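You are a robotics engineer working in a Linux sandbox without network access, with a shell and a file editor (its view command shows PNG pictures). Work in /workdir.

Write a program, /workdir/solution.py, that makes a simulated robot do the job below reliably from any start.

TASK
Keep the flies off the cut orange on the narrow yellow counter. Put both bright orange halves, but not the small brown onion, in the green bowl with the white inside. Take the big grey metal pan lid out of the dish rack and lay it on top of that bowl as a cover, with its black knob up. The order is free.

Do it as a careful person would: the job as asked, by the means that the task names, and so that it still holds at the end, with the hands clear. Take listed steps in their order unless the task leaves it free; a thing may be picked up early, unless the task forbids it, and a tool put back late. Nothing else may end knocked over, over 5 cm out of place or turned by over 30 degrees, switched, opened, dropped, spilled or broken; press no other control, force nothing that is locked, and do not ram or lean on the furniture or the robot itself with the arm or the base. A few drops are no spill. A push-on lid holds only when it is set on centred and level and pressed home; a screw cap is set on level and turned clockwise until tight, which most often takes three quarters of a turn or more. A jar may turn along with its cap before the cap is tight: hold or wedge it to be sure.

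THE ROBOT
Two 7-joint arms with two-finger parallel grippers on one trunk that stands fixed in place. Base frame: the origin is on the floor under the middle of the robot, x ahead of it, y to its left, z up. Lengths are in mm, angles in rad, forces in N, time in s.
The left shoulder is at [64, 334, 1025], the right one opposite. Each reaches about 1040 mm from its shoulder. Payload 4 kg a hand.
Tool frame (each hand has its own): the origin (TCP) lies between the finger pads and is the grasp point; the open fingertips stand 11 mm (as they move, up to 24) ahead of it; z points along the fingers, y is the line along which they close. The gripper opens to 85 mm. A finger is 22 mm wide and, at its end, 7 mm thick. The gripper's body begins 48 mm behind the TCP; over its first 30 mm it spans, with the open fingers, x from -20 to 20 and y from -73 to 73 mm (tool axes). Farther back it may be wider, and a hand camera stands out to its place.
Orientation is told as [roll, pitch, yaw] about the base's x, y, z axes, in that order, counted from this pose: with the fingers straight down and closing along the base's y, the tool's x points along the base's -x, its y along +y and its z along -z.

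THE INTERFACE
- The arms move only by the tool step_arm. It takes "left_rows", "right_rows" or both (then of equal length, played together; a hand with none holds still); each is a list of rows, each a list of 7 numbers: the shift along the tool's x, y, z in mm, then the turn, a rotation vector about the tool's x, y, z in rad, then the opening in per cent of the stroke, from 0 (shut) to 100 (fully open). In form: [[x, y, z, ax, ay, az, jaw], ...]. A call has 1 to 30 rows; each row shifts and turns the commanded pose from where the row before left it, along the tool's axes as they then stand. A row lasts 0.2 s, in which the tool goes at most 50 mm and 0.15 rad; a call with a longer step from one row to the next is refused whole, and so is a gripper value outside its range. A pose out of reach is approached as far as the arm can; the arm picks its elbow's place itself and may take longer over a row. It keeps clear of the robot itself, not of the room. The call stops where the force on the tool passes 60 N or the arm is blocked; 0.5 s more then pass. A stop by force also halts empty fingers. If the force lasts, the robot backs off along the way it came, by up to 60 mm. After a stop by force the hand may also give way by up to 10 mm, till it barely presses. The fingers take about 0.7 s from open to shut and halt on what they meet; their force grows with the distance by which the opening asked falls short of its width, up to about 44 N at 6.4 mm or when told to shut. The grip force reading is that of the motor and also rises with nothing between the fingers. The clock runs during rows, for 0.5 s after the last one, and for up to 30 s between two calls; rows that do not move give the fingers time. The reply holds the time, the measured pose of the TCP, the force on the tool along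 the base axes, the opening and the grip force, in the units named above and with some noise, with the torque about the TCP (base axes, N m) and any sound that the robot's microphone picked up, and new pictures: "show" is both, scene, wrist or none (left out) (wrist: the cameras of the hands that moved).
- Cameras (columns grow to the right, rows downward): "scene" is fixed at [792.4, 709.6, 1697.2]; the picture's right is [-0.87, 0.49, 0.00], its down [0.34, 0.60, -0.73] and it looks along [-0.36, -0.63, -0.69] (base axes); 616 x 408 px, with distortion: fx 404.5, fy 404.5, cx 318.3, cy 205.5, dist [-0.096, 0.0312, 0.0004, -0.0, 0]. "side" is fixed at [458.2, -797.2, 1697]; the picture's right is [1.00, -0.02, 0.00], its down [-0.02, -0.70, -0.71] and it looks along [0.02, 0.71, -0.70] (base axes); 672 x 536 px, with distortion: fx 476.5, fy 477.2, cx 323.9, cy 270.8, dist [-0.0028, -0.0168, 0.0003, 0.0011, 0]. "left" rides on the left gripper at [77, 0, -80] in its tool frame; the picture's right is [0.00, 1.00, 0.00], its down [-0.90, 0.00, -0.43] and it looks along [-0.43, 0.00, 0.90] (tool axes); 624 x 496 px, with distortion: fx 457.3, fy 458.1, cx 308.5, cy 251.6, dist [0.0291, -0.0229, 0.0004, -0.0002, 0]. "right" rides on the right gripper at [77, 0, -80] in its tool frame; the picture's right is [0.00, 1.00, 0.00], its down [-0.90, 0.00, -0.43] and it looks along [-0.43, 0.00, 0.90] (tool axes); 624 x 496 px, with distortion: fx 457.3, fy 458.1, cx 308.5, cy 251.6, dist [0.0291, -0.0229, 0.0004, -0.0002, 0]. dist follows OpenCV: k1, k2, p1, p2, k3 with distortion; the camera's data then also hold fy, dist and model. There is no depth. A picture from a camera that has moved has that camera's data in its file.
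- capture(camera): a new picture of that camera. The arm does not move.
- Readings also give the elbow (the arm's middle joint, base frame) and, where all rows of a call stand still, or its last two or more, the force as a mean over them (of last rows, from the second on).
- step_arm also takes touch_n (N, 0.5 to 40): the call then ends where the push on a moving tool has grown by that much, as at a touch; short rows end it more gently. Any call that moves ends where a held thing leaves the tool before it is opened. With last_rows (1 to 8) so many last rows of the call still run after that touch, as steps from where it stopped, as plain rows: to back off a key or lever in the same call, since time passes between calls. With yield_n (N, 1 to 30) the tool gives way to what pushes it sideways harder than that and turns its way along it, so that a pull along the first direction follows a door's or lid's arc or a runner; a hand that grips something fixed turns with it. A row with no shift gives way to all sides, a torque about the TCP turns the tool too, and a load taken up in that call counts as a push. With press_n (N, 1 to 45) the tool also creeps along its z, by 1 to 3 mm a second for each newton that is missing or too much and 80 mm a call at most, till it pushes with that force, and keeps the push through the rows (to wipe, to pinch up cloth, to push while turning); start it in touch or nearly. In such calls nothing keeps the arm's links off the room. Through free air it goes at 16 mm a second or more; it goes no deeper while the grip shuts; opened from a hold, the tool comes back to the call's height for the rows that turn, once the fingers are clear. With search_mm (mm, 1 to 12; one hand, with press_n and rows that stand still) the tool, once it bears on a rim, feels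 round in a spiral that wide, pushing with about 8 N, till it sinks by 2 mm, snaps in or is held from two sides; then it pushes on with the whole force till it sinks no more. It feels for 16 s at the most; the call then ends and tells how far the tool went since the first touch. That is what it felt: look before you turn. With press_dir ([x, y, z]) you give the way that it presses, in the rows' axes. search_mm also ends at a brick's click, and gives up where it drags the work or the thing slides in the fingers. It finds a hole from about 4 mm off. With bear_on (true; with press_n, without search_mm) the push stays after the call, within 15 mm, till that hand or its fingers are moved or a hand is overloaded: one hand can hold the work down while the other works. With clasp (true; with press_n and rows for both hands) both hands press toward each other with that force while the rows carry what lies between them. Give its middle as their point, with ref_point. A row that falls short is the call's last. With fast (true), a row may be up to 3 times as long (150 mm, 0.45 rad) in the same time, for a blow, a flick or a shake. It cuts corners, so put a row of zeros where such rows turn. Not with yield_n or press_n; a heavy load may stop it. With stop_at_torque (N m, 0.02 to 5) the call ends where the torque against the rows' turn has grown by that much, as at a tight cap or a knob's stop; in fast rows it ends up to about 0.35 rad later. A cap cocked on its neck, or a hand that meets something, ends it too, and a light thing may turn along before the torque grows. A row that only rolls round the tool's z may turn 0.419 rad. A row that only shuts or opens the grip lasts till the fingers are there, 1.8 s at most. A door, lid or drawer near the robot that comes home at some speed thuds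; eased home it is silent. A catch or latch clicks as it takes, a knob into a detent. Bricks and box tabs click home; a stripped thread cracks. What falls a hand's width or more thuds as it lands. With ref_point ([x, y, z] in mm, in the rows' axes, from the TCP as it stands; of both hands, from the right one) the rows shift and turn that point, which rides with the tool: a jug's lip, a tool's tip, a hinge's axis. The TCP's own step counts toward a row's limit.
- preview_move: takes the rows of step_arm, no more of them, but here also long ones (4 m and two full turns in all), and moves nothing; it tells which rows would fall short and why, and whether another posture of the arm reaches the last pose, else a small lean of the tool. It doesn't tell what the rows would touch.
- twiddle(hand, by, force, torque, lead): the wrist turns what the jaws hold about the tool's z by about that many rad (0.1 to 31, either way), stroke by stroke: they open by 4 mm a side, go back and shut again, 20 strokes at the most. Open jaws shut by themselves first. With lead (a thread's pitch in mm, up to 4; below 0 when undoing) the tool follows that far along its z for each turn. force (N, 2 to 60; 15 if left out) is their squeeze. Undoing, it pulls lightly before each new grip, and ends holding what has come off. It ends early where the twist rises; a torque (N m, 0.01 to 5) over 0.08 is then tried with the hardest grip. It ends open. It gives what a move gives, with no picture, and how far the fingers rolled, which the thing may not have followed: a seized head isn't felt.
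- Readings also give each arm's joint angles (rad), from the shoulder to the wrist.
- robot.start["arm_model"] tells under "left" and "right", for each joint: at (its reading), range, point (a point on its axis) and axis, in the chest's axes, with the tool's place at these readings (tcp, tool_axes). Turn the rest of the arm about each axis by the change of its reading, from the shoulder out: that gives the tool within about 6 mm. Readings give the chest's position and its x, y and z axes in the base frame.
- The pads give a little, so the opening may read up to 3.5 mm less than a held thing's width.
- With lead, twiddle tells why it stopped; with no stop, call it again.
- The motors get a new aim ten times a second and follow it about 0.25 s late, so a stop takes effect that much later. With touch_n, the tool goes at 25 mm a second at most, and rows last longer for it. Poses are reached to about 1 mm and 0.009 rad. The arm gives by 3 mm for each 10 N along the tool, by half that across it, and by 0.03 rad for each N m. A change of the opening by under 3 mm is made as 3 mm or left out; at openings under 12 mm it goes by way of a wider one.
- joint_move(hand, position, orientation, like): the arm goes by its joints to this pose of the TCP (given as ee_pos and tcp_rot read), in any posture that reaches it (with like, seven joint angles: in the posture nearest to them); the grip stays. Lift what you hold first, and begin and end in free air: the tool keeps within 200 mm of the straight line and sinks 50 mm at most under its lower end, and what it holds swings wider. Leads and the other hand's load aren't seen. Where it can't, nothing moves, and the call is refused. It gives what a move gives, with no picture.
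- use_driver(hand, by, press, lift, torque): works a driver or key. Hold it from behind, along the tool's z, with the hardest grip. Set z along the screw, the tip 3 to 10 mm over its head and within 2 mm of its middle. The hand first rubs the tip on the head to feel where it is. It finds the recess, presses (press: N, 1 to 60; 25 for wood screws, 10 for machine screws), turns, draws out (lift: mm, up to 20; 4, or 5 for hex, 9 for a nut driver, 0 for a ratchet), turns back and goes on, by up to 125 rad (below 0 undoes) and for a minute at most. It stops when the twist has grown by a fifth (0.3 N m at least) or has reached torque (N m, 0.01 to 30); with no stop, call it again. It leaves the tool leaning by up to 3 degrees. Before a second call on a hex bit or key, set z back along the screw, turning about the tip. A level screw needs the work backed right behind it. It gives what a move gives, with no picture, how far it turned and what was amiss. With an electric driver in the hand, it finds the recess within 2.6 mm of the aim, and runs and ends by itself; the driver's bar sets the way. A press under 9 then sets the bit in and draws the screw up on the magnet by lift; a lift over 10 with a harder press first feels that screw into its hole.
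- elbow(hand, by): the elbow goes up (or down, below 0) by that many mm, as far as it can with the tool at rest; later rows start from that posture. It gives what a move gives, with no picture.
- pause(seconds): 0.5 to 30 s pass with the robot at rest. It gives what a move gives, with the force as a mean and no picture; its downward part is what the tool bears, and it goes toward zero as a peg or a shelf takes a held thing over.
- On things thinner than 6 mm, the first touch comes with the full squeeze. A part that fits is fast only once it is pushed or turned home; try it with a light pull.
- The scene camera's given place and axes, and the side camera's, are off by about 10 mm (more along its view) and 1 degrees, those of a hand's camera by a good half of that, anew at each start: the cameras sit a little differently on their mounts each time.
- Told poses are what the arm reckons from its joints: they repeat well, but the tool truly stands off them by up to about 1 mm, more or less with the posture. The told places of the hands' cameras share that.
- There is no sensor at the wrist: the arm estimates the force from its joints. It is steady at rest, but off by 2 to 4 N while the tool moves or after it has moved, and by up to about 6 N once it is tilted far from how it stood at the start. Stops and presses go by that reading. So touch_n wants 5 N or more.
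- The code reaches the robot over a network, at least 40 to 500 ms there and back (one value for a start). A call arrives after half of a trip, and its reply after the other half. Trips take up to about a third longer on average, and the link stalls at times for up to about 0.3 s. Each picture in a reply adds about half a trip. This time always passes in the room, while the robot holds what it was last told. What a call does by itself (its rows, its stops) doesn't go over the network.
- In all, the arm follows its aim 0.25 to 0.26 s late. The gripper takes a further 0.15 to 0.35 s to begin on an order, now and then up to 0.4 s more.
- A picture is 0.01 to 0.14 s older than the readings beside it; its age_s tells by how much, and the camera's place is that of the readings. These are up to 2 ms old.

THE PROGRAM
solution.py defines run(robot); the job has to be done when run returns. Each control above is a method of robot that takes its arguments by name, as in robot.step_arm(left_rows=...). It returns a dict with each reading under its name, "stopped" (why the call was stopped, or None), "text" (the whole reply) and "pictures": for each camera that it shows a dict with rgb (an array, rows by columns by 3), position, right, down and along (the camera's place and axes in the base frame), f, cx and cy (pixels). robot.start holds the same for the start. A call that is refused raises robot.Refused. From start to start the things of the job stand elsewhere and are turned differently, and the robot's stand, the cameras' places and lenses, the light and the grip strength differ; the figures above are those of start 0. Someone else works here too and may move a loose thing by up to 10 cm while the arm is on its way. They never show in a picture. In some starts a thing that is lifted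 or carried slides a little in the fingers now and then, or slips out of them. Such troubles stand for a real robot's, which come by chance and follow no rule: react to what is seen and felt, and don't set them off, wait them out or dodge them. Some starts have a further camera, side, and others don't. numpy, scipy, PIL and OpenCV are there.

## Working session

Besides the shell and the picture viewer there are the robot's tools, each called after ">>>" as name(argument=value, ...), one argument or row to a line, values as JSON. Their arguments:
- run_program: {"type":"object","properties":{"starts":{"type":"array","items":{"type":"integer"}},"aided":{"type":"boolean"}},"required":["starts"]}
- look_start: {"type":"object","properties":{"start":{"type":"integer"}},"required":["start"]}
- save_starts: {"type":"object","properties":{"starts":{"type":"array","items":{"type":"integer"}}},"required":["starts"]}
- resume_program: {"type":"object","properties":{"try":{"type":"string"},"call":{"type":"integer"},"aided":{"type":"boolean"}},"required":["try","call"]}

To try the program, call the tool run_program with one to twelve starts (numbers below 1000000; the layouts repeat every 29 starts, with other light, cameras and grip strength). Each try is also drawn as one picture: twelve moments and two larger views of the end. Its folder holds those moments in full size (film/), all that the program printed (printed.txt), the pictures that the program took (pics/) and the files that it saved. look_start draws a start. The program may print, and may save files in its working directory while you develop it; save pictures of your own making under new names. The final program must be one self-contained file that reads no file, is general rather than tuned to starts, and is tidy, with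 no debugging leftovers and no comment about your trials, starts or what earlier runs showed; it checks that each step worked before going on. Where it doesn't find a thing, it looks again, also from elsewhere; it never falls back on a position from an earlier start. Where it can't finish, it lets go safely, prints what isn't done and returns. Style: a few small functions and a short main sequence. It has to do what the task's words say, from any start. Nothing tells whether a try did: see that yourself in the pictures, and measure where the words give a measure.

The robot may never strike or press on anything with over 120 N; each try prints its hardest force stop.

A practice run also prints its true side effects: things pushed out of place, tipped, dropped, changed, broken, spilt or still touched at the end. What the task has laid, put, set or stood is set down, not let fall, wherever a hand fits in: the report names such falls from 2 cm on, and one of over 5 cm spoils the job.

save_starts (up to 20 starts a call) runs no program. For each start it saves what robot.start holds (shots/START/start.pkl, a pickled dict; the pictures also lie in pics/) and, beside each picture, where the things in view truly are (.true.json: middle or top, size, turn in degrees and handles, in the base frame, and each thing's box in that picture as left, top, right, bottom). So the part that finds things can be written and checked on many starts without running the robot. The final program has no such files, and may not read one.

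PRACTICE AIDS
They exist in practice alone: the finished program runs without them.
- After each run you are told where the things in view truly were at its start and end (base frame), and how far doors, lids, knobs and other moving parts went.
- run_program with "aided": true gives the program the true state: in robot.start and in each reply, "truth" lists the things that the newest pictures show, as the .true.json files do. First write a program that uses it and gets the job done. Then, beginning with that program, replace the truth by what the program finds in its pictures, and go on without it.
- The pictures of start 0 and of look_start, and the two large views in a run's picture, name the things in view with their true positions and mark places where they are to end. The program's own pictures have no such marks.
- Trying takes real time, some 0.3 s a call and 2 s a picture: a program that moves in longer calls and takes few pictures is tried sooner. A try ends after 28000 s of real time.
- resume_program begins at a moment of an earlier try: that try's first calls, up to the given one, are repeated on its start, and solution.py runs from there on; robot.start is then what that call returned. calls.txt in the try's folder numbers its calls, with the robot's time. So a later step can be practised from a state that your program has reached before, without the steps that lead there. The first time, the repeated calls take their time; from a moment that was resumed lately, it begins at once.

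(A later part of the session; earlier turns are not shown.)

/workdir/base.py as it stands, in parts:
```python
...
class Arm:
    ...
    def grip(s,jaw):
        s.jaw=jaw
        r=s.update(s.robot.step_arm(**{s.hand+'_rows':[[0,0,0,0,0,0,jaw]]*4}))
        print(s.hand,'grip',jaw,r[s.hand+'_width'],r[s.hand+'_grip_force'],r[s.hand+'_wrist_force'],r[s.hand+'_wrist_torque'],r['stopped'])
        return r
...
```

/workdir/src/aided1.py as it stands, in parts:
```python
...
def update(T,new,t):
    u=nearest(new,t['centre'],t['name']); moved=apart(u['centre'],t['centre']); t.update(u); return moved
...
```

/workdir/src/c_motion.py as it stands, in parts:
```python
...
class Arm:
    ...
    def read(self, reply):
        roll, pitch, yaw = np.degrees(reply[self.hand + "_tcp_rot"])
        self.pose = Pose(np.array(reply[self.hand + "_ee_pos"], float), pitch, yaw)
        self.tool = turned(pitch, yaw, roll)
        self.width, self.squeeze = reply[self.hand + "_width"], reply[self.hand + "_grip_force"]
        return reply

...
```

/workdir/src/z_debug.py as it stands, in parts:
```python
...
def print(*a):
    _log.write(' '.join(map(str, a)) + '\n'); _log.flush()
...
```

View /workdir/runs/029_start3062/film.png

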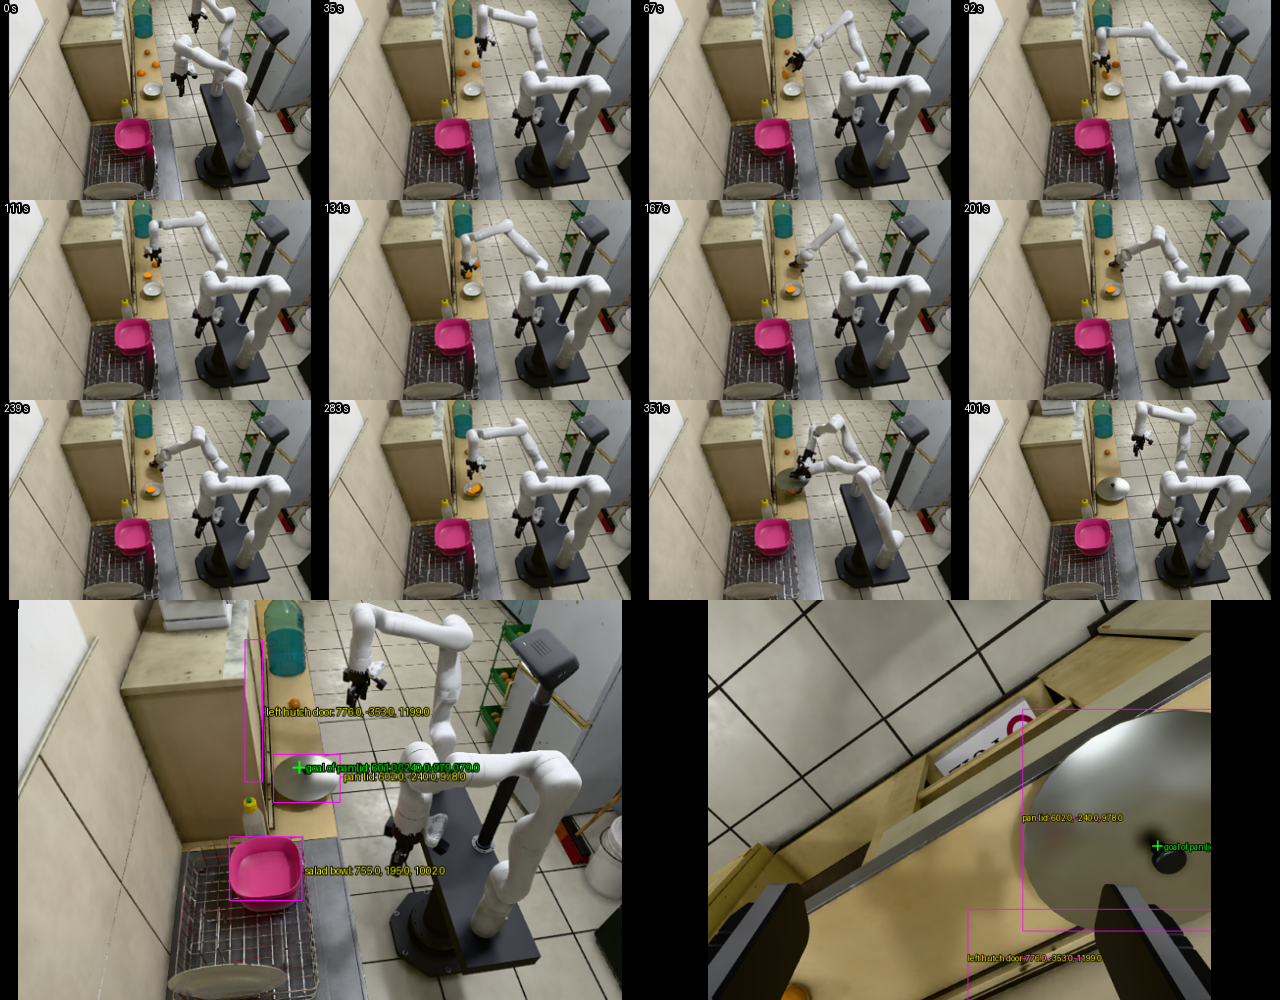

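View /workdir/runs/029_start3182/film.png

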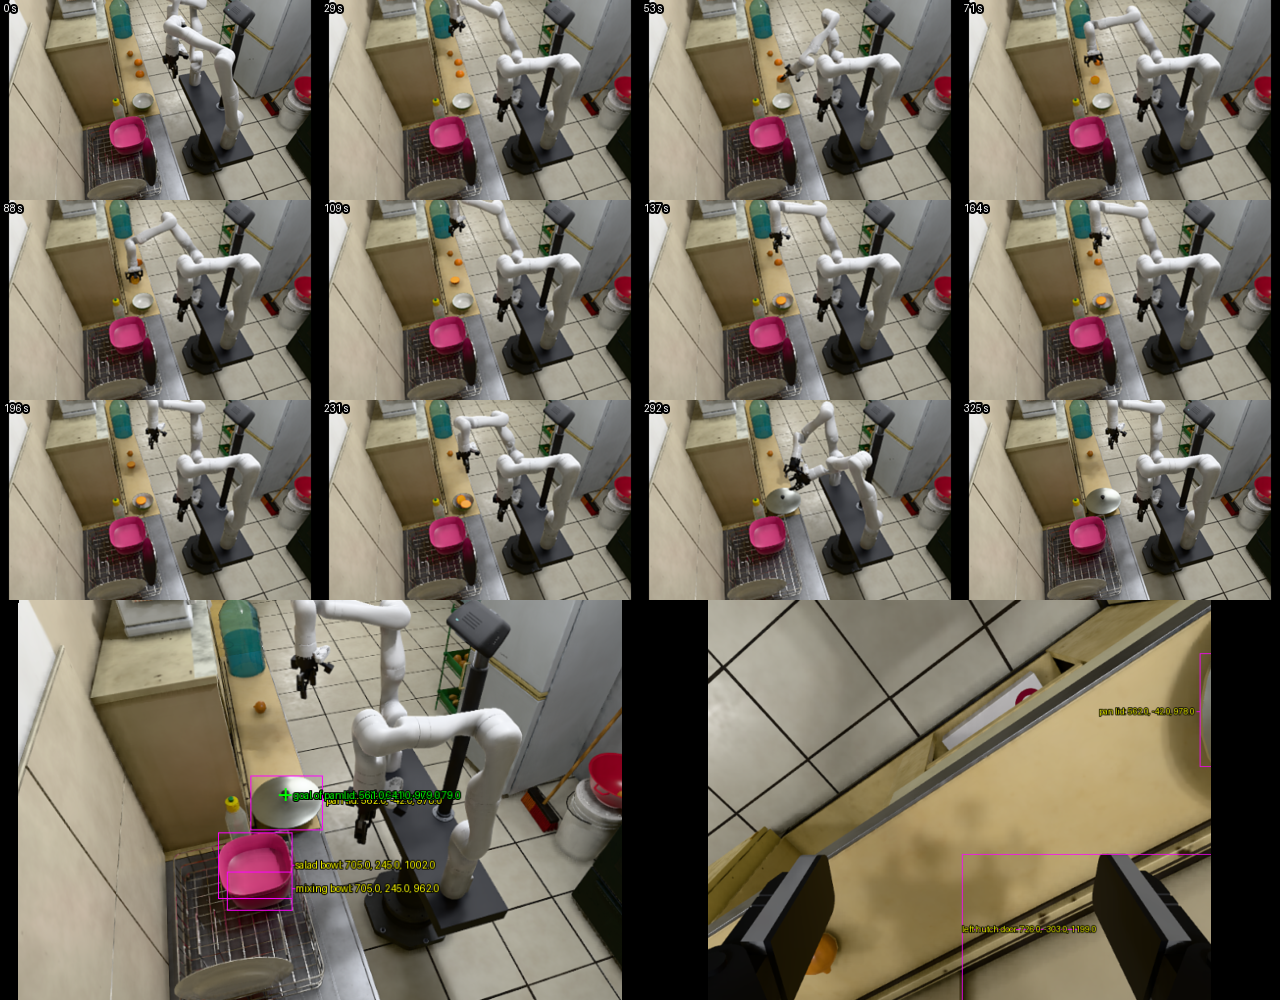

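```bash
cd /workdir && ls runs/029_start3062 runs/029_start3062/film && cp solution.py final_v2.py && for s in 3062 3182 3216 3246; do echo == $s; cat runs/029_start$s/printed.txt; done; head -5 runs/029_start3062/calls.txt | cut -c1-200
```

```text
runs/029_start3062:
calls.txt
film
film.png
pics
printed.txt
solution.py

runs/029_start3062/film:
00_0s.png
01_35s.png
02_67s.png
03_92s.png
04_111s.png
05_134s.png
06_167s.png
07_201s.png
08_239s.png
09_283s.png
10_351s.png
11_401s.png
== 3062
Trying again: stopped in row 5 (right hand): the held thing left the tool; the commanded pose is now the measured one
Trying again: stopped in row 5 (right hand): the held thing left the tool; the commanded pose is now the measured one
Trying again: stopped in row 17 (right hand): the held thing left the tool; the commanded pose is now the measured one
Done: both halves are in the bowl, under the lid.
== 3182
Trying again: the half is no longer where it was seen
Trying again: stopped in row 4 (right hand): the held thing left the tool; the commanded pose is now the measured one
Trying again: the half slipped out
Done: both halves are in the bowl, under the lid.
== 3216
Trying again: stopped in row 5 (right hand): the held thing left the tool; the commanded pose is now the measured one
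Trying again: stopped in row 5 (right hand): the held thing left the tool; the commanded pose is now the measured one
Done: both halves are in the bowl, under the lid.
== 3246
Trying again: stopped in row 5 (right hand): the held thing left the tool; the commanded pose is now the measured one
Trying again: stopped in row 11 (right hand): the held thing left the tool; the commanded pose is now the measured one
Done: both halves are in the bowl, under the lid.
1 15.2 s joint_move
2 29.3 s joint_move
3 29.7 s preview_move
4 31.8 s step_arm
5 32.2 s capture
```

```bash
cd /workdir && cat slips.py; echo ------; cat src/z_debug.py; echo ------; cat mk.sh; ./mk.sh; wc -l solution.py
```

```text
import re,glob,sys
for d in sum([sorted(glob.glob(f'runs/{a}_*')) for a in sys.argv[1:]],[]):
    L=open(d+'/log.txt').read().split('\n'); phase=''; lastT=''; grip=''; gt=0
    for i,l in enumerate(L):
        if l.startswith('=='): phase=l.split()[1][:4]
        m=re.match(r' r +(\d+)t? +\[(.*?)\] p(\S+) y(\S+) w(\S+)/(\d+) g(\S+) .* t(\d+) ?(.*)',l)
        if m and m[1]=='3' and int(m[6])<70: grip=f'[{m[2]}] p{m[3]} w{m[5]}/{m[6]} g{m[7]}'; gt=int(m[8])
        def halves(s): return [h for h in re.findall(r'oran (\[.*?\] t\d+)',s)]
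        if m and 'left the tool' in m[9]:
            after=next(x for x in L[i+4:] if x.startswith('     T') and len(halves(x))==2)
            new=[h for h in halves(after) if h not in halves(lastT)]
            print(d[5:].replace('start',''),phase,grip,'->',f"+{int(m[8])-gt}s {m[9].split()[3] if len(m[9].split())>3 else ''}/{m[1]} [{m[2]}] p{m[3]}",*[n.replace(', ',',') for n in new])
        if l.startswith('Trying again: the fingers closed'):
            T=[x for x in L[:i] if x.startswith('     T')]
            print(d[5:].replace('start',''),'   nothing',phase,grip.split(' w')[0],*[h.replace(', ',',') for h in halves(T[-1])])
        if l.startswith('     T'): lastT=l
------


# ---- practice logging
import pickle, sys, traceback
DEBUG = 1
_log = open('log.txt', 'w')
def print(*a):
    _log.write(' '.join(map(str, a)) + '\n'); _log.flush()
_S = dict(n=0, truth={}, last='', t=0)
def _truth(reply):
    T = [t for t in reply.get('truth', []) or [] if t['name'] in ('orange half', 'enamel bowl', 'pan lid', 'onion')]
    s = ' | '.join(f"{t['name'][:4]} {[int(v) for v in t['centre']]} t{t['tilt']}" for t in sorted(T, key=lambda t: (t['name'], -t['centre'][1])))
    if s and s != _S['last']:
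        print('     T', s); _S['last'] = s
def _caller():
    return next((f.name for f in reversed(traceback.extract_stack()[:-2]) if f.name not in ('look_from', '<listcomp>', '_look', 'look', 'look_again', 'check')), '')
_read0 = Arm.read
def _read(self, reply):
    _S['reply'] = reply; _S['t'] = reply.get('clock', 0)
    return _read0(self, reply)
Arm.read = _read
_play0 = Arm.play
def _play(self, rows, **o):
    st = _play0(self, rows, **o); r = _S['reply']; h = self.hand
    print(f" {h[0]} {len(rows):2d}{'t' if o else ' '} {np.round(self.pose.pos).astype(int).tolist()} p{self.pose.pitch:.0f} y{self.pose.yaw:.0f} w{self.width}/{self.jaws:.0f} g{self.squeeze} F{np.round(r[h+'_wrist_force']).astype(int).tolist()} q{np.round(r[h+'_joint angles'],1).tolist()} t{r['clock']:.0f}".replace(', ', ','), (st or '')[:90])
    _truth(r)
    return st
Arm.play = _play
_reach0 = Arm.reaches
def _reach(self, poses):
    ok = _reach0(self, poses)
    if not ok: print('   unreachable', np.round(poses[-1].pos), round(poses[-1].pitch), round(poses[-1].yaw))
    return ok
Arm.reaches = _reach
def _look(self):
    r = self.robot.capture(camera=self.hand); _S['n'] += 1
    m = np.zeros(4) if self.mount is None else self.mount
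    name = f"p{_S['n']:02d}_{_caller()}{'_left' if self.hand == 'left' else ''}"
    pickle.dump(dict(pictures=r['pictures'], truth=r.get('truth', []), width=self.width, tcp=self.pose.pos, rot=self.tool, mount=m), open(name + '.pkl', 'wb'))
    print('   look', name); _truth(r)
    return View(r['pictures'][self.hand], self.pose.pos, self.tool, self.width, m)
Arm.look = _look
def _wrap(name, fmt):
    f = globals()[name]
    def g(*a, **k):
        out = f(*a, **k); print('  ', name, fmt(out, *a)); return out
    globals()[name] = g
def _fr(f): return f"{f.kind[0]} {np.round(f.centre + (18.5 * f.axis if f.kind == 'half' else 0)).astype(int).tolist()} t{tilt(f):.0f} s{f.seen:.2f}"
_wrap('find_fruit', lambda out, *a: ' | '.join(map(_fr, out)))
_wrap('find_bowl', lambda out, *a: None if out is None else np.round(out[:2], 1))
_wrap('find_counter', lambda out, *a: out)
_wrap('find_mount', lambda out, *a: np.round(out, 3))
_wrap('best_pose', lambda p, arm, opts, things, wall, above: f"{np.round(p.pos)} p{p.pitch:.0f} y{p.yaw:.0f} clear {clearance(p, things, wall):.0f}")
for _n in ('turn_over', 'put_in_bowl', 'recover', 'take_lid', 'lower_lid', 'watch', 'hold_aside'):
    def _mk(n, f):
        def g(*a, **k):
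            print('==', n, _S['t']); return f(*a, **k)
        return g
    globals()[_n] = _mk(_n, globals()[_n])
_run0 = run
def run(robot):
    try:
        _run0(robot)
    except Exception:
        print(traceback.format_exc())
    print('END', _S['t'])
------
#!/bin/bash
cd /workdir
if [ "$1" = final ]; then cat src/a_head.py src/b_vision.py src/c_motion.py src/d_task.py | grep -v 'if DEBUG' > solution.py
else cat src/a_head.py src/b_vision.py src/c_motion.py src/d_task.py src/z_debug.py $1 > solution.py; fi
python3 -m py_compile solution.py && wc -l solution.py
1002 solution.py
1002 solution.py
```

>>> run_program(
  starts=[3062,3182,3216,3246],
  aided=true,
)

```text
start 3062: the program ran to its end; ended at 297 s after 149 calls; force stops 0; side effects: none; picture: runs/030_start3062/film.png
truly, at the start (base frame, mm): orange half middle [680.0, -494.0, 914.0], turned 107.0 degrees; enamel bowl middle [601.0, -240.0, 925.0], turned 73.0 degrees; orange half middle [548.0, -587.0, 915.0], turned -91.0 degrees; pan lid middle [655.0, 415.0, 1030.0], turned 180.0 degrees; dish soap bottle middle [785.0, 38.0, 1026.0], turned 0.0 degrees; salad bowl middle [755.0, 195.0, 1002.0], turned 0.0 degrees; mixing bowl middle [755.0, 195.0, 962.0], turned 0.0 degrees
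truly, at the end (base frame, mm): orange half middle [625.0, -262.0, 923.0], turned -123.0 degrees; enamel bowl middle [601.0, -240.0, 925.0], turned 73.0 degrees; orange half middle [575.0, -221.0, 937.0], turned 75.0 degrees; pan lid middle [602.0, -241.0, 978.0], turned 159.0 degrees; left hutch door middle [776.0, -353.0, 1199.0], slid to 0.0 (shut 0.0, open 500.0); salad bowl middle [755.0, 195.0, 1002.0], turned 0.0 degrees
truly, parts that move: left hutch door slides from 0 (shut) to 500 (open) mm: 0 at the start, 0 to 0 on the way, 0 at the end; right hutch door slides from 0 (shut) to 500 (open) mm: 0 at the start, 0 to 0 on the way, 0 at the end; counter drawer slides from 0 (shut) to 312 (open) mm: 45 at the start, 45 to 45 on the way, 45 at the end

start 3182: the program ran to its end; ended at 298 s after 185 calls; force stops 0; side effects: none; picture: runs/030_start3182/film.png
truly, at the start (base frame, mm): orange half middle [526.0, -392.0, 914.0], turned 126.0 degrees; enamel bowl middle [563.0, -45.0, 925.0], turned -156.0 degrees; orange half middle [510.0, -551.0, 914.0], turned -70.0 degrees; pan lid middle [605.0, 465.0, 1030.0], turned 180.0 degrees; dish soap bottle middle [735.0, 88.0, 1026.0], turned 0.0 degrees; left hutch door middle [726.0, -303.0, 1199.0], slid to 0.0 (shut 0.0, open 500.0)
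truly, at the end (base frame, mm): orange half middle [569.0, -76.0, 923.0], turned -106.0 degrees; enamel bowl middle [562.0, -43.0, 925.0], turned -156.0 degrees; orange half middle [557.0, -11.0, 935.0], turned 97.0 degrees; pan lid middle [565.0, -44.0, 978.0], turned 168.0 degrees; left hutch door middle [726.0, -303.0, 1199.0], slid to 0.0 (shut 0.0, open 500.0); salad bowl middle [705.0, 245.0, 1002.0], turned 0.0 degrees; mixing bowl middle [705.0, 245.0, 962.0], turned 0.0 degrees
truly, parts that move: left hutch door slides from 0 (shut) to 500 (open) mm: 0 at the start, 0 to 0 on the way, 0 at the end; right hutch door slides from 0 (shut) to 500 (open) mm: 0 at the start, 0 to 0 on the way, 0 at the end; counter drawer slides from 0 (shut) to 312 (open) mm: 45 at the start, 45 to 45 on the way, 45 at the end

start 3216: the program ran to its end; ended at 368 s after 172 calls; force stops 0; side effects: none; picture: runs/030_start3216/film.png
truly, at the start (base frame, mm): orange half middle [551.0, -536.0, 914.0], turned 92.0 degrees; enamel bowl middle [583.0, -356.0, 925.0], turned 45.0 degrees; orange half middle [534.0, -731.0, 914.0], turned -99.0 degrees; pan lid middle [605.0, 365.0, 1030.0], turned 180.0 degrees; dish soap bottle middle [735.0, -12.0, 1026.0], turned 0.0 degrees; salad bowl middle [705.0, 145.0, 1002.0], turned 0.0 degrees; mixing bowl middle [705.0, 145.0, 962.0], turned 0.0 degrees; left hutch door middle [726.0, -403.0, 1199.0], slid to 0.0 (shut 0.0, open 500.0)
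truly, at the end (base frame, mm): orange half middle [603.0, -377.0, 923.0], turned -2.0 degrees; enamel bowl middle [581.0, -353.0, 925.0], turned 46.0 degrees; orange half middle [562.0, -327.0, 935.0], turned 109.0 degrees; pan lid middle [580.0, -350.0, 978.0], turned 147.0 degrees; left hutch door middle [726.0, -403.0, 1199.0], slid to 0.0 (shut 0.0, open 500.0); salad bowl middle [704.0, 145.0, 1002.0], turned 0.0 degrees; mixing bowl middle [704.0, 145.0, 962.0], turned 0.0 degrees
truly, parts that move: left hutch door slides from 0 (shut) to 500 (open) mm: 0 at the start, 0 to 0 on the way, 0 at the end; right hutch door slides from 0 (shut) to 500 (open) mm: 0 at the start, 0 to 0 on the way, 0 at the end; counter drawer slides from 0 (shut) to 312 (open) mm: 45 at the start, 45 to 45 on the way, 45 at the end

start 3246: the program ran to its end; ended at 317 s after 184 calls; force stops 0; side effects: none; picture: runs/030_start3246/film.png
truly, at the start (base frame, mm): orange half middle [506.0, -283.0, 914.0], turned 70.0 degrees; enamel bowl middle [558.0, -112.0, 925.0], turned 16.0 degrees; orange half middle [610.0, -414.0, 914.0], turned -161.0 degrees; pan lid middle [605.0, 415.0, 1030.0], turned 180.0 degrees; salad bowl middle [705.0, 195.0, 1002.0], turned 0.0 degrees; dish soap bottle middle [735.0, 38.0, 1026.0], turned 0.0 degrees; mixing bowl middle [705.0, 195.0, 962.0], turned 0.0 degrees; left hutch door middle [726.0, -353.0, 1199.0], slid to 0.0 (shut 0.0, open 500.0)
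truly, at the end (base frame, mm): orange half middle [549.0, -143.0, 923.0], turned -57.0 degrees; enamel bowl middle [558.0, -112.0, 925.0], turned 16.0 degrees; orange half middle [570.0, -82.0, 935.0], turned 176.0 degrees; pan lid middle [558.0, -113.0, 979.0], turned 162.0 degrees; left hutch door middle [726.0, -353.0, 1199.0], slid to 0.0 (shut 0.0, open 500.0); onion middle [563.0, -550.0, 921.0], turned 0.0 degrees; salad bowl middle [705.0, 195.0, 1002.0], turned 0.0 degrees; mixing bowl middle [705.0, 195.0, 962.0], turned 0.0 degrees
truly, parts that move: left hutch door slides from 0 (shut) to 500 (open) mm: 0 at the start, 0 to 0 on the way, 0 at the end; counter drawer slides from 0 (shut) to 312 (open) mm: 45 at the start, 45 to 45 on the way, 45 at the end; right hutch door slides from 0 (shut) to 500 (open) mm: 0 at the start, 0 to 0 on the way, 0 at the end
```

```bash
cd /workdir && python3 slips.py 030; for s in 3062 3182 3216 3246; do echo == $s; grep -E "^Trying|^Done|^Not" runs/030_start$s/log.txt | cut -c1-110; done; echo; grep -v -E "look|find_mount|find_counter" runs/030_start3246/log.txt | cut -c1-170 | sed -n 1,140p
```

```text
030_3182 put_ [569,-501,938] p-14 w68.0/64 g17.0 -> +3s 16/29 [560,-286,1010] p-8 [557,-322,915] t164
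030_3246 turn [608,-410,918] p-42 w67.2/64 g12.3 -> +3s 6/28 [587,-395,950] p-16 [601,-408,914] t0
== 3062
Done: both halves are in the bowl, under the lid.
== 3182
Trying again: the half is no longer where it was seen
Trying again: stopped in row 16 (right hand): the held thing left the tool; the commanded pose is now the meas
Done: both halves are in the bowl, under the lid.
== 3216
Done: both halves are in the bowl, under the lid.
== 3246
Trying again: the half is no longer where it was seen
Trying again: stopped in row 6 (right hand): the held thing left the tool; the commanded pose is now the measu
Done: both halves are in the bowl, under the lid.

 r  6  [505,-130,1170] p-0 y0 w85.2/85 g0.0 F[1,-2,-2] q[0.3,0.5,-0.2,0.9,0.1,1.8,2.7] t20 
     T enam [558, -112, 925] t0 | oran [506, -283, 914] t0 | oran [610, -414, 914] t0 | pan  [605, 415, 1030] t105
 r  6  [510,-368,1171] p0 y-28 w85.2/85 g0.0 F[1,0,-3] q[-0.1,0.4,-0.1,1.0,0.0,1.8,2.7] t23 
     T enam [558, -112, 925] t0 | onio [563, -550, 921] t0 | oran [506, -283, 914] t0 | oran [610, -414, 914] t0 | pan  [605, 415, 1030] t105
 r  6  [489,-600,1159] p-4 y-55 w85.2/85 g0.0 F[2,1,-4] q[-0.5,0.4,0.1,0.9,-0.0,1.7,2.8] t25 
   find_bowl [ 557.9 -112.2]
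   find_fruit h [507, -283, 914] t0 s1.20 | o [564, -551, 921] t0 s1.19 | h [611, -415, 914] t0 s1.18
== turn_over 24.9
   best_pose [ 502. -280.  916.] p-42 y320 clear 18
 r 13  [472,-255,961] p-42 y-40 w85.2/85 g0.0 F[3,0,-3] q[0.6,0.3,-0.0,2.1,1.0,0.9,1.0] t31 
     T enam [558, -112, 925] t0 | onio [563, -550, 921] t0 | oran [556, -335, 914] t0 | oran [610, -414, 914] t0 | pan  [605, 415, 1030] t105
   find_fruit h [557, -336, 914] t0 s1.05
Trying again: the half is no longer where it was seen
== recover 31.1
 r  3  [472,-255,961] p-42 y-40 w85.2/85 g0.0 F[3,0,-3] q[0.6,0.3,-0.0,2.1,1.0,0.9,1.0] t33 
 r  7  [453,-240,997] p-42 y-40 w85.2/85 g0.1 F[1,0,-4] q[0.7,0.2,-0.1,2.1,0.9,1.0,1.1] t35 
 r  8  [424,-231,1047] p-0 y-40 w85.2/85 g0.1 F[2,-1,-5] q[0.2,0.2,-0.1,1.7,0.0,1.3,2.2] t37 
 r  6  [505,-129,1170] p0 y0 w85.2/85 g0.1 F[1,0,-3] q[0.3,0.5,-0.2,0.9,0.1,1.8,2.6] t42 
     T enam [558, -112, 925] t0 | oran [556, -335, 914] t0 | oran [610, -414, 914] t0 | pan  [605, 415, 1030] t105
 r  6  [510,-371,1169] p0 y-28 w85.2/85 g0.1 F[1,1,-3] q[-0.1,0.3,-0.1,1.0,0.0,1.8,2.7] t44 
     T enam [558, -112, 925] t0 | onio [563, -550, 921] t0 | oran [556, -335, 914] t0 | oran [610, -414, 914] t0 | pan  [605, 415, 1030] t105
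 r  6  [490,-601,1162] p-4 y-55 w85.2/85 g0.1 F[1,-1,-2] q[-0.5,0.4,0.1,0.9,-0.0,1.7,2.8] t46 
   find_bowl [ 558.4 -112.6]
   find_fruit h [557, -337, 914] t0 s1.19 | o [563, -551, 921] t0 s1.19 | h [611, -415, 914] t0 s1.18
== turn_over 46.1
   best_pose [ 553. -332.  916.] p-42 y310 clear 29
 r 12  [529,-300,959] p-42 y-50 w85.2/85 g0.1 F[2,0,-3] q[0.6,0.4,0.1,2.0,1.0,0.9,1.1] t51 
   find_fruit h [556, -335, 914] t0 s1.08
 r 12t [554,-334,917] p-42 y-50 w85.2/85 g0.0 F[1,0,-4] q[0.5,0.5,0.2,2.0,1.1,0.7,1.0] t54 
 r  3  [554,-333,918] p-42 y-50 w67.2/64 g14.4 F[1,0,-1] q[0.5,0.5,0.2,2.0,1.1,0.7,1.0] t56 
     T enam [558, -112, 925] t0 | onio [563, -550, 921] t0 | oran [556, -336, 914] t0 | oran [610, -414, 914] t0 | pan  [605, 415, 1030] t105
   best_pose [ 582. -279.  932.] p65 y240 clear 20
 r 28  [582,-280,950] p65 y-120 w67.2/64 g13.8 F[-2,1,-5] q[-1.0,0.9,-0.8,1.9,-1.0,0.7,2.3] t63 
     T enam [558, -112, 925] t0 | onio [563, -550, 921] t0 | oran [585, -276, 947] t107 | oran [610, -414, 914] t0 | pan  [605, 415, 1030] t105
 r  4t [582,-279,932] p65 y-121 w67.2/64 g13.8 F[0,-2,-5] q[-1.0,0.9,-0.8,1.9,-1.0,0.6,2.3] t65 
     T enam [558, -112, 925] t0 | onio [563, -550, 921] t0 | oran [585, -275, 930] t107 | oran [610, -414, 914] t0 | pan  [605, 415, 1030] t105
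 r  3  [582,-279,932] p65 y-121 w85.2/85 g0.0 F[-1,-1,-3] q[-1.0,0.9,-0.8,1.9,-1.0,0.6,2.4] t67 
     T enam [558, -112, 925] t0 | onio [563, -550, 921] t0 | oran [572, -297, 914] t178 | oran [610, -414, 914] t0 | pan  [605, 415, 1030] t105
 r  7  [566,-306,957] p65 y-121 w85.2/85 g0.2 F[0,0,-4] q[-1.1,0.8,-0.8,1.9,-0.9,0.7,2.3] t69 
     T enam [558, -112, 925] t0 | onio [563, -550, 921] t0 | oran [569, -301, 915] t164 | oran [610, -414, 914] t0 | pan  [605, 415, 1030] t105
 r 12  [537,-323,1026] p-0 y-121 w85.2/85 g0.0 F[1,-1,-2] q[-0.2,0.4,-0.3,1.4,0.2,1.3,0.9] t72 
 r 19  [504,-129,1170] p0 y0 w85.2/85 g0.1 F[0,-2,-3] q[0.1,0.5,-0.8,0.9,0.4,1.9,2.5] t77 
     T enam [558, -112, 925] t0 | oran [569, -301, 915] t164 | oran [610, -414, 914] t0 | pan  [605, 415, 1030] t105
 r  6  [511,-368,1170] p-0 y-28 w85.2/85 g0.1 F[2,0,-3] q[-0.5,0.4,-0.7,1.0,0.3,1.8,2.5] t80 
     T enam [558, -112, 925] t0 | onio [563, -550, 921] t0 | oran [569, -301, 915] t164 | oran [610, -414, 914] t0 | pan  [605, 415, 1030] t105
 r  6  [489,-601,1160] p-3 y-55 w85.2/85 g0.1 F[1,0,-3] q[-0.8,0.5,-0.5,0.9,0.3,1.7,2.6] t82 
   find_bowl [ 557.7 -112.4]
   find_fruit o [564, -551, 921] t0 s1.19 | h [569, -302, 915] t167 s1.19 | h [611, -415, 914] t0 s1.18
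== put_in_bowl 82.4
   best_pose [ 570. -134.  941.] p0 y300 clear 65
   best_pose [ 566. -306.  936.] p13 y240 clear 34
 r 26  [559,-319,994] p13 y-120 w85.2/85 g0.1 F[0,-1,-2] q[-0.4,0.5,-0.4,1.5,-0.0,1.1,1.1] t91 
   find_fruit h [570, -302, 915] t164 s1.20 | h [611, -416, 914] t0 s0.75
 r 12t [565,-307,936] p13 y-120 w85.2/85 g0.0 F[2,0,-1] q[-0.3,0.5,-0.4,1.6,-0.0,0.9,1.1] t95 
 r  3  [565,-307,938] p13 y-120 w68.4/64 g17.8 F[1,-1,1] q[-0.3,0.5,-0.4,1.6,-0.0,0.9,1.1] t97 
     T enam [558, -112, 925] t0 | onio [563, -550, 921] t0 | oran [570, -301, 915] t164 | oran [610, -414, 914] t0 | pan  [605, 415, 1030] t105
   best_pose [ 544. -134.  946.] p0 y240 clear 83
 r 13  [545,-134,1009] p0 y-120 w68.0/64 g14.0 F[2,0,-3] q[0.2,0.6,-0.3,1.2,0.2,1.4,0.5] t101 
     T enam [558, -112, 925] t0 | onio [563, -550, 921] t0 | oran [548, -134, 983] t170 | oran [610, -414, 914] t0 | pan  [605, 415, 1030] t105
     T enam [558, -112, 925] t0 | onio [563, -550, 921] t0 | oran [548, -133, 983] t170 | oran [610, -414, 914] t0 | pan  [605, 415, 1030] t105
   find_bowl [ 559.3 -112.3]
 r  4  [545,-134,977] p-0 y-120 w68.0/64 g14.7 F[2,0,-2] q[0.2,0.6,-0.3,1.3,0.2,1.3,0.5] t102 
     T enam [558, -112, 925] t0 | onio [563, -550, 921] t0 | oran [548, -134, 951] t171 | oran [610, -414, 914] t0 | pan  [605, 415, 1030] t105
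 r  7t [546,-134,947] p0 y-120 w68.0/64 g14.4 F[0,-1,0] q[0.2,0.6,-0.3,1.4,0.2,1.2,0.5] t104 
     T enam [558, -112, 925] t0 | onio [563, -550, 921] t0 | oran [549, -133, 922] t170 | oran [610, -414, 914] t0 | pan  [605, 415, 1030] t105
 r  3  [546,-134,946] p0 y-120 w76.8/77 g0.3 F[1,-1,-1] q[0.2,0.6,-0.3,1.4,0.2,1.2,0.5] t106 
     T enam [558, -112, 925] t0 | onio [563, -550, 921] t0 | oran [551, -133, 921] t174 | oran [610, -414, 914] t0 | pan  [605, 415, 1030] t105
 r  7  [545,-134,992] p0 y-120 w76.8/77 g0.0 F[2,0,-3] q[0.2,0.6,-0.3,1.3,0.2,1.3,0.5] t108 
     T enam [558, -112, 925] t0 | onio [563, -550, 921] t0 | oran [553, -134, 921] t180 | oran [610, -414, 914] t0 | pan  [605, 415, 1030] t105
 r  4  [526,-134,1042] p-0 y-120 w84.8/85 g0.1 F[2,-2,-4] q[0.2,0.5,-0.4,1.2,0.2,1.4,0.5] t110 
 r 20  [505,-130,1170] p0 y-0 w84.8/85 g0.1 F[3,-1,-2] q[0.1,0.6,-0.8,0.9,0.4,1.9,2.5] t114 
     T enam [558, -112, 925] t0 | oran [553, -134, 921] t180 | oran [610, -414, 914] t0 | pan  [605, 415, 1030] t105
 r  6  [510,-370,1171] p-0 y-28 w84.8/85 g0.1 F[0,0,-3] q[-0.5,0.4,-0.7,1.0,0.3,1.8,2.5] t117 
     T enam [558, -112, 925] t0 | onio [563, -550, 921] t0 | oran [553, -134, 921] t180 | oran [610, -414, 914] t0 | pan  [605, 415, 1030] t105
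 r  6  [490,-600,1162] p-4 y-55 w84.8/85 g0.0 F[2,-2,-3] q[-0.8,0.5,-0.6,0.9,0.3,1.7,2.6] t119 
   find_bowl [ 557.8 -112.2]
   find_fruit o [564, -551, 921] t0 s1.19 | h [551, -136, 924] t176 s1.19 | h [611, -415, 914] t0 s1.18
== turn_over 119.0
   best_pose [ 607. -411.  916.] p-42 y310 clear 35
 r 11  [581,-379,960] p-42 y-50 w84.8/85 g0.1 F[1,-1,-2] q[-0.0,0.5,-0.4,1.9,1.2,0.9,1.1] t123 
   find_fruit h [611, -414, 914] t0 s1.08 | o [565, -546, 921] t0 s0.40
 r 13t [608,-411,917] p-42 y-50 w84.8/85 g0.0 F[0,-1,-4] q[-0.0,0.6,-0.3,1.9,1.3,0.8,1.1] t127 
 r  3  [608,-410,918] p-42 y-50 w67.2/64 g12.3 F[0,0,-3] q[-0.1,0.6,-0.3,1.9,1.3,0.8,1.1] t129 
     T enam [558, -112, 925] t0 | onio [563, -550, 921] t0 | oran [553, -134, 921] t180 | oran [611, -414, 914] t0 | pan  [605, 415, 1030] t105
   best_pose [ 583. -359.  933.] p65 y240 clear 22
 r 28  [587,-395,950] p-16 y-48 w64.0/64 g0.0 F[2,-1,-3] q[-0.4,0.6,-0.7,1.6,0.7,1.0,1.8] t132 stopped in row 6 (right hand): the held thing left the tool; the commanded 
     T enam [558, -112, 925] t0 | onio [563, -550, 921] t0 | oran [553, -134, 921] t180 | oran [601, -408, 914] t0 | pan  [605, 415, 1030] t105
Trying again: stopped in row 6 (right hand): the held thing left the tool; the commanded pose is now the measured one
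== recover 131.5
 r  3  [587,-395,950] p-16 y-48 w85.2/85 g0.0 F[1,-1,-2] q[-0.4,0.6,-0.7,1.6,0.7,1.0,1.8] t133 
 r  7  [581,-388,994] p-16 y-48 w85.2/85 g0.1 F[2,-1,-3] q[-0.4,0.5,-0.7,1.5,0.6,1.1,1.9] t135 
 r  5  [557,-384,1043] p-0 y-48 w85.2/85 g0.1 F[1,0,-3] q[-0.5,0.6,-0.8,1.2,0.4,1.5,2.1] t137 
 r  6  [506,-130,1170] p0 y-0 w85.2/85 g0.1 F[-1,-2,-2] q[0.3,0.5,-0.2,0.9,0.1,1.8,2.7] t142 
     T enam [558, -112, 925] t0 | oran [553, -134, 921] t180 | oran [601, -408, 914] t0 | pan  [605, 415, 1030] t105
 r  6  [510,-370,1169] p0 y-28 w85.2/85 g0.2 F[1,0,-2] q[-0.1,0.3,-0.0,1.0,0.0,1.8,2.7] t145 
     T enam [558, -112, 925] t0 | onio [563, -550, 921] t0 | oran [553, -134, 921] t180 | oran [601, -408, 914] t0 | pan  [605, 415, 1030] t105
 r  6  [490,-600,1160] p-4 y-55 w85.2/85 g0.1 F[3,-1,-3] q[-0.5,0.4,0.1,0.9,-0.0,1.7,2.8] t147 
   find_bowl [ 558.3 -112.5]
   find_fruit o [564, -551, 921] t0 s1.19 | h [552, -136, 925] t176 s1.19 | h [602, -410, 914] t0 s1.18
== turn_over 146.9
   best_pose [ 599. -405.  916.] p-42 y300 clear 38
 r 11  [578,-372,960] p-42 y-60 w85.2/85 g0.0 F[2,-1,-4] q[0.4,0.5,0.2,1.8,0.9,0.9,1.2] t152 
   find_fruit h [602, -409, 914] t0 s1.08 | h [551, -536, 935] t83 s0.71
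 r 12t [601,-405,916] p-42 y-60 w85.2/85 g0.0 F[2,-1,-4] q[0.4,0.6,0.2,1.8,0.9,0.7,1.2] t156 
 r  3  [601,-404,917] p-42 y-60 w67.2/64 g14.1 F[2,0,-5] q[0.4,0.6,0.2,1.8,0.9,0.7,1.2] t158 
     T enam [558, -112, 925] t0 | onio [563, -550, 921] t0 | oran [553, -134, 921] t180 | oran [603, -408, 914] t0 | pan  [605, 415, 1030] t105
   best_pose [ 584. -353.  933.] p65 y240 clear 26
 r 19  [584,-353,951] p65 y-120 w67.2/64 g14.2 F[-1,0,-6] q[-0.9,0.8,-0.5,1.8,-1.0,1.0,2.3] t164 
     T enam [558, -112, 925] t0 | onio [563, -550, 921] t0 | oran [553, -134, 921] t180 | oran [586, -349, 947] t107 | pan  [605, 415, 1030] t105
 r  4t [585,-354,933] p65 y-120 w67.2/64 g13.6 F[0,-1,-5] q[-0.9,0.8,-0.5,1.8,-1.0,1.0,2.4] t165 
     T enam [558, -112, 925] t0 | onio [563, -550, 921] t0 | oran [553, -134, 921] t180 | oran [587, -350, 930] t107 | pan  [605, 415, 1030] t105
 r  3  [585,-354,933] p65 y-120 w85.2/85 g0.0 F[-1,-1,-4] q[-0.9,0.8,-0.5,1.8,-1.0,1.0,2.4] t167 
     T enam [558, -112, 925] t0 | onio [563, -550, 921] t0 | oran [553, -134, 921] t180 | oran [579, -365, 915] t162 | pan  [605, 415, 1030] t105
 r  7  [569,-381,958] p65 y-120 w85.2/85 g0.1 F[-2,-2,-4] q[-1.0,0.8,-0.5,1.8,-1.0,1.0,2.3] t169 
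     T enam [558, -112, 925] t0 | onio [563, -550, 921] t0 | oran [553, -134, 921] t180 | oran [573, -375, 915] t164 | pan  [605, 415, 1030] t105
 r 12  [540,-396,1026] p0 y-120 w85.2/85 g0.1 F[2,-1,-4] q[-0.2,0.4,-0.1,1.4,0.1,1.3,1.1] t172 
 r 18  [489,-600,1160] p-4 y-55 w85.2/85 g0.0 F[1,-1,-2] q[-0.7,0.5,-0.3,0.9,0.2,1.7,2.6] t177 
 r  6  [510,-370,1169] p-0 y-28 w85.2/85 g0.0 F[-1,-1,-3] q[-0.4,0.4,-0.5,1.0,0.2,1.8,2.6] t179 
 r  6  [507,-132,1172] p-0 y-0 w85.2/85 g0.1 F[0,-1,-2] q[0.1,0.5,-0.6,0.9,0.3,1.8,2.5] t182 
     T enam [558, -112, 925] t0 | oran [553, -134, 921] t180 | oran [573, -375, 915] t164 | pan  [605, 415, 1030] t105
   find_bowl [ 558.1 -112.3]
   find_fruit h [551, -136, 924] t176 s1.19 | o [563, -551, 921] t0 s1.19 | h [573, -376, 915] t164 s1.18
== put_in_bowl 182.1
   best_pose [566. -82. 952.] p0 y256 clear 63
   best_pose [ 571. -381.  936.] p14 y246 clear 66
 r 23  [564,-393,994] p14 y-114 w85.2/85 g0.2 F[1,-1,-2] q[-0.4,0.5,-0.2,1.4,-0.2,1.2,1.4] t190 
     T enam [558, -112, 925] t0 | onio [563, -550, 921] t0 | oran [553, -134, 921] t180 | oran [573, -375, 915] t164 | pan  [605, 415, 1030] t105
   find_fruit h [574, -377, 915] t164 s1.20
 r 12t [571,-381,936] p14 y-114 w85.2/85 g0.1 F[1,-1,-2] q[-0.4,0.6,-0.2,1.5,-0.2,1.0,1.4] t193 
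 r  3  [571,-382,937] p14 y-114 w68.8/64 g18.9 F[0,-2,0] q[-0.4,0.6,-0.2,1.5,-0.2,1.0,1.4] t195 
     T enam [558, -112, 925] t0 | onio [563, -550, 921] t0 | oran [553, -134, 921] t180 | oran [574, -375, 915] t164 | pan  [605, 415, 1030] t105
   best_pose [566. -82. 956.] p0 y256 clear 63
 r 19  [565,-82,1009] p0 y-104 w68.0/64 g15.9 F[1,-1,-4] q[0.4,0.6,-0.2,1.1,0.1,1.4,0.8] t200 
     T enam [558, -112, 925] t0 | oran [568, -83, 983] t171 | oran [553, -134, 921] t180 | pan  [605, 415, 1030] t105
     T enam [558, -112, 925] t0 | oran [568, -82, 983] t171 | oran [553, -134, 921] t180 | pan  [605, 415, 1030] t105
   find_bowl [ 559.1 -112.9]
 r  3  [566,-82,986] p-0 y-104 w68.0/64 g14.9 F[0,0,-3] q[0.4,0.7,-0.2,1.1,0.1,1.4,0.8] t202 
     T enam [558, -112, 925] t0 | oran [569, -82, 960] t171 | oran [553, -134, 921] t180 | pan  [605, 415, 1030] t105
 r  7t [566,-83,956] p0 y-104 w68.0/64 g15.7 F[0,-1,-3] q[0.4,0.7,-0.2,1.2,0.1,1.3,0.8] t204 
     T enam [558, -112, 925] t0 | oran [569, -83, 930] t171 | oran [549, -143, 926] t140 | pan  [605, 415, 1030] t105
```

```bash
cd /workdir && ls runs | cut -d_ -f1 | sort | uniq -c | tail -14 | tr '\n' ' '; echo; cat > gripstat.py <<'E'
import re,glob,sys,collections
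import numpy as np
rows=[]
for d in sum([sorted(glob.glob(f'runs/{a}_*')) for a in sys.argv[1:]],[]):
    try: L=open(d+'/log.txt').read().split('\n')
    except OSError: continue
    phase=''; grip=None
    for l in L:
        if l.startswith('=='): phase=l.split()[1][:4]; grip=None
        m=re.match(r' r +(\d+)(t?) +\[(.*?)\] p(\S+) y(\S+) w(\S+)/(\d+) g(\S+) .* t(\d+) ?(.*)',l)
        if not m or phase not in('turn','put_'): continue
        if m[1]=='3' and int(m[7])<70 and float(m[8])>3 and (grip is None or grip.get('n',0)==0):
            if grip is None: grip={}; rows.append(grip)
            grip.update(run=d[5:],phase=phase,pitch=float(m[4]),z=int(m[3].split(',')[2]),w=float(m[6]),jaw=int(m[7]),g=float(m[8]),slip=False,n=0)
        elif grip is not None and int(m[7])<70:
            grip['n']+=1
            if 'left the tool' in m[10] or float(m[8])<2: grip['slip']=True; grip['row']=m[10][:18]
for ph,sel in (('dome up',lambda r:r['phase']=='turn' and r['pitch']<-32),('other turn',lambda r:r['phase']=='turn' and r['pitch']>=-32),('put',lambda r:r['phase']=='put_')):
    R=[r for r in rows if sel(r)]
    print(ph,len(R),'slips',sum(r['slip'] for r in R))
    for lo,hi in((0,12.5),(12.5,13.5),(13.5,15),(15,17),(17,20),(20,60)):
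        S=[r for r in R if lo<=r['g']<hi]
        if S: print(f'   squeeze {lo}-{hi}: {sum(r["slip"] for r in S)}/{len(S)}')
    for r in R:
        if r['slip']: print('      ',r['run'],r['pitch'],r['z'],r['w'],r['jaw'],r['g'],r.get('row'))
per=collections.Counter(r['run'] for r in rows if r['slip']); print(len({r['run'] for r in rows}),'tries',sorted(per.values()))
E
python3 gripstat.py 017 018 019 021 022 024 027 028 030
```

```text
     10 020      10 023       9 025      10 026       2 027       8 028      12 029       4 030 
dome up 30 slips 2
   squeeze 0-12.5: 1/3
   squeeze 12.5-13.5: 0/6
   squeeze 13.5-15: 0/9
   squeeze 15-17: 0/3
   squeeze 17-20: 0/5
   squeeze 20-60: 1/4
       028_start1503 -42.0 918 66.5 61 20.5 stopped in row 4 (
       030_start3246 -42.0 918 67.2 64 12.3 stopped in row 6 (
other turn 3 slips 0
   squeeze 13.5-15: 0/2
   squeeze 17-20: 0/1
put 33 slips 3
   squeeze 0-12.5: 0/1
   squeeze 12.5-13.5: 1/4
   squeeze 13.5-15: 0/3
   squeeze 15-17: 0/10
   squeeze 17-20: 2/15
       028_start1806 -0.0 938 68.9 64 13.0 stopped in row 7 (
       028_start1806 -0.0 938 66.4 61 18.8 stopped in row 7 (
       030_start3182 -14.0 938 68.0 64 17.0 stopped in row 16 
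14 tries [1, 1, 1, 2]
```

```bash
cd /workdir && ./mk.sh final && cmp solution.py final_v2.py && cmp solution.py runs/029_start3062/solution.py && echo same
```

```text
932 solution.py
same
```

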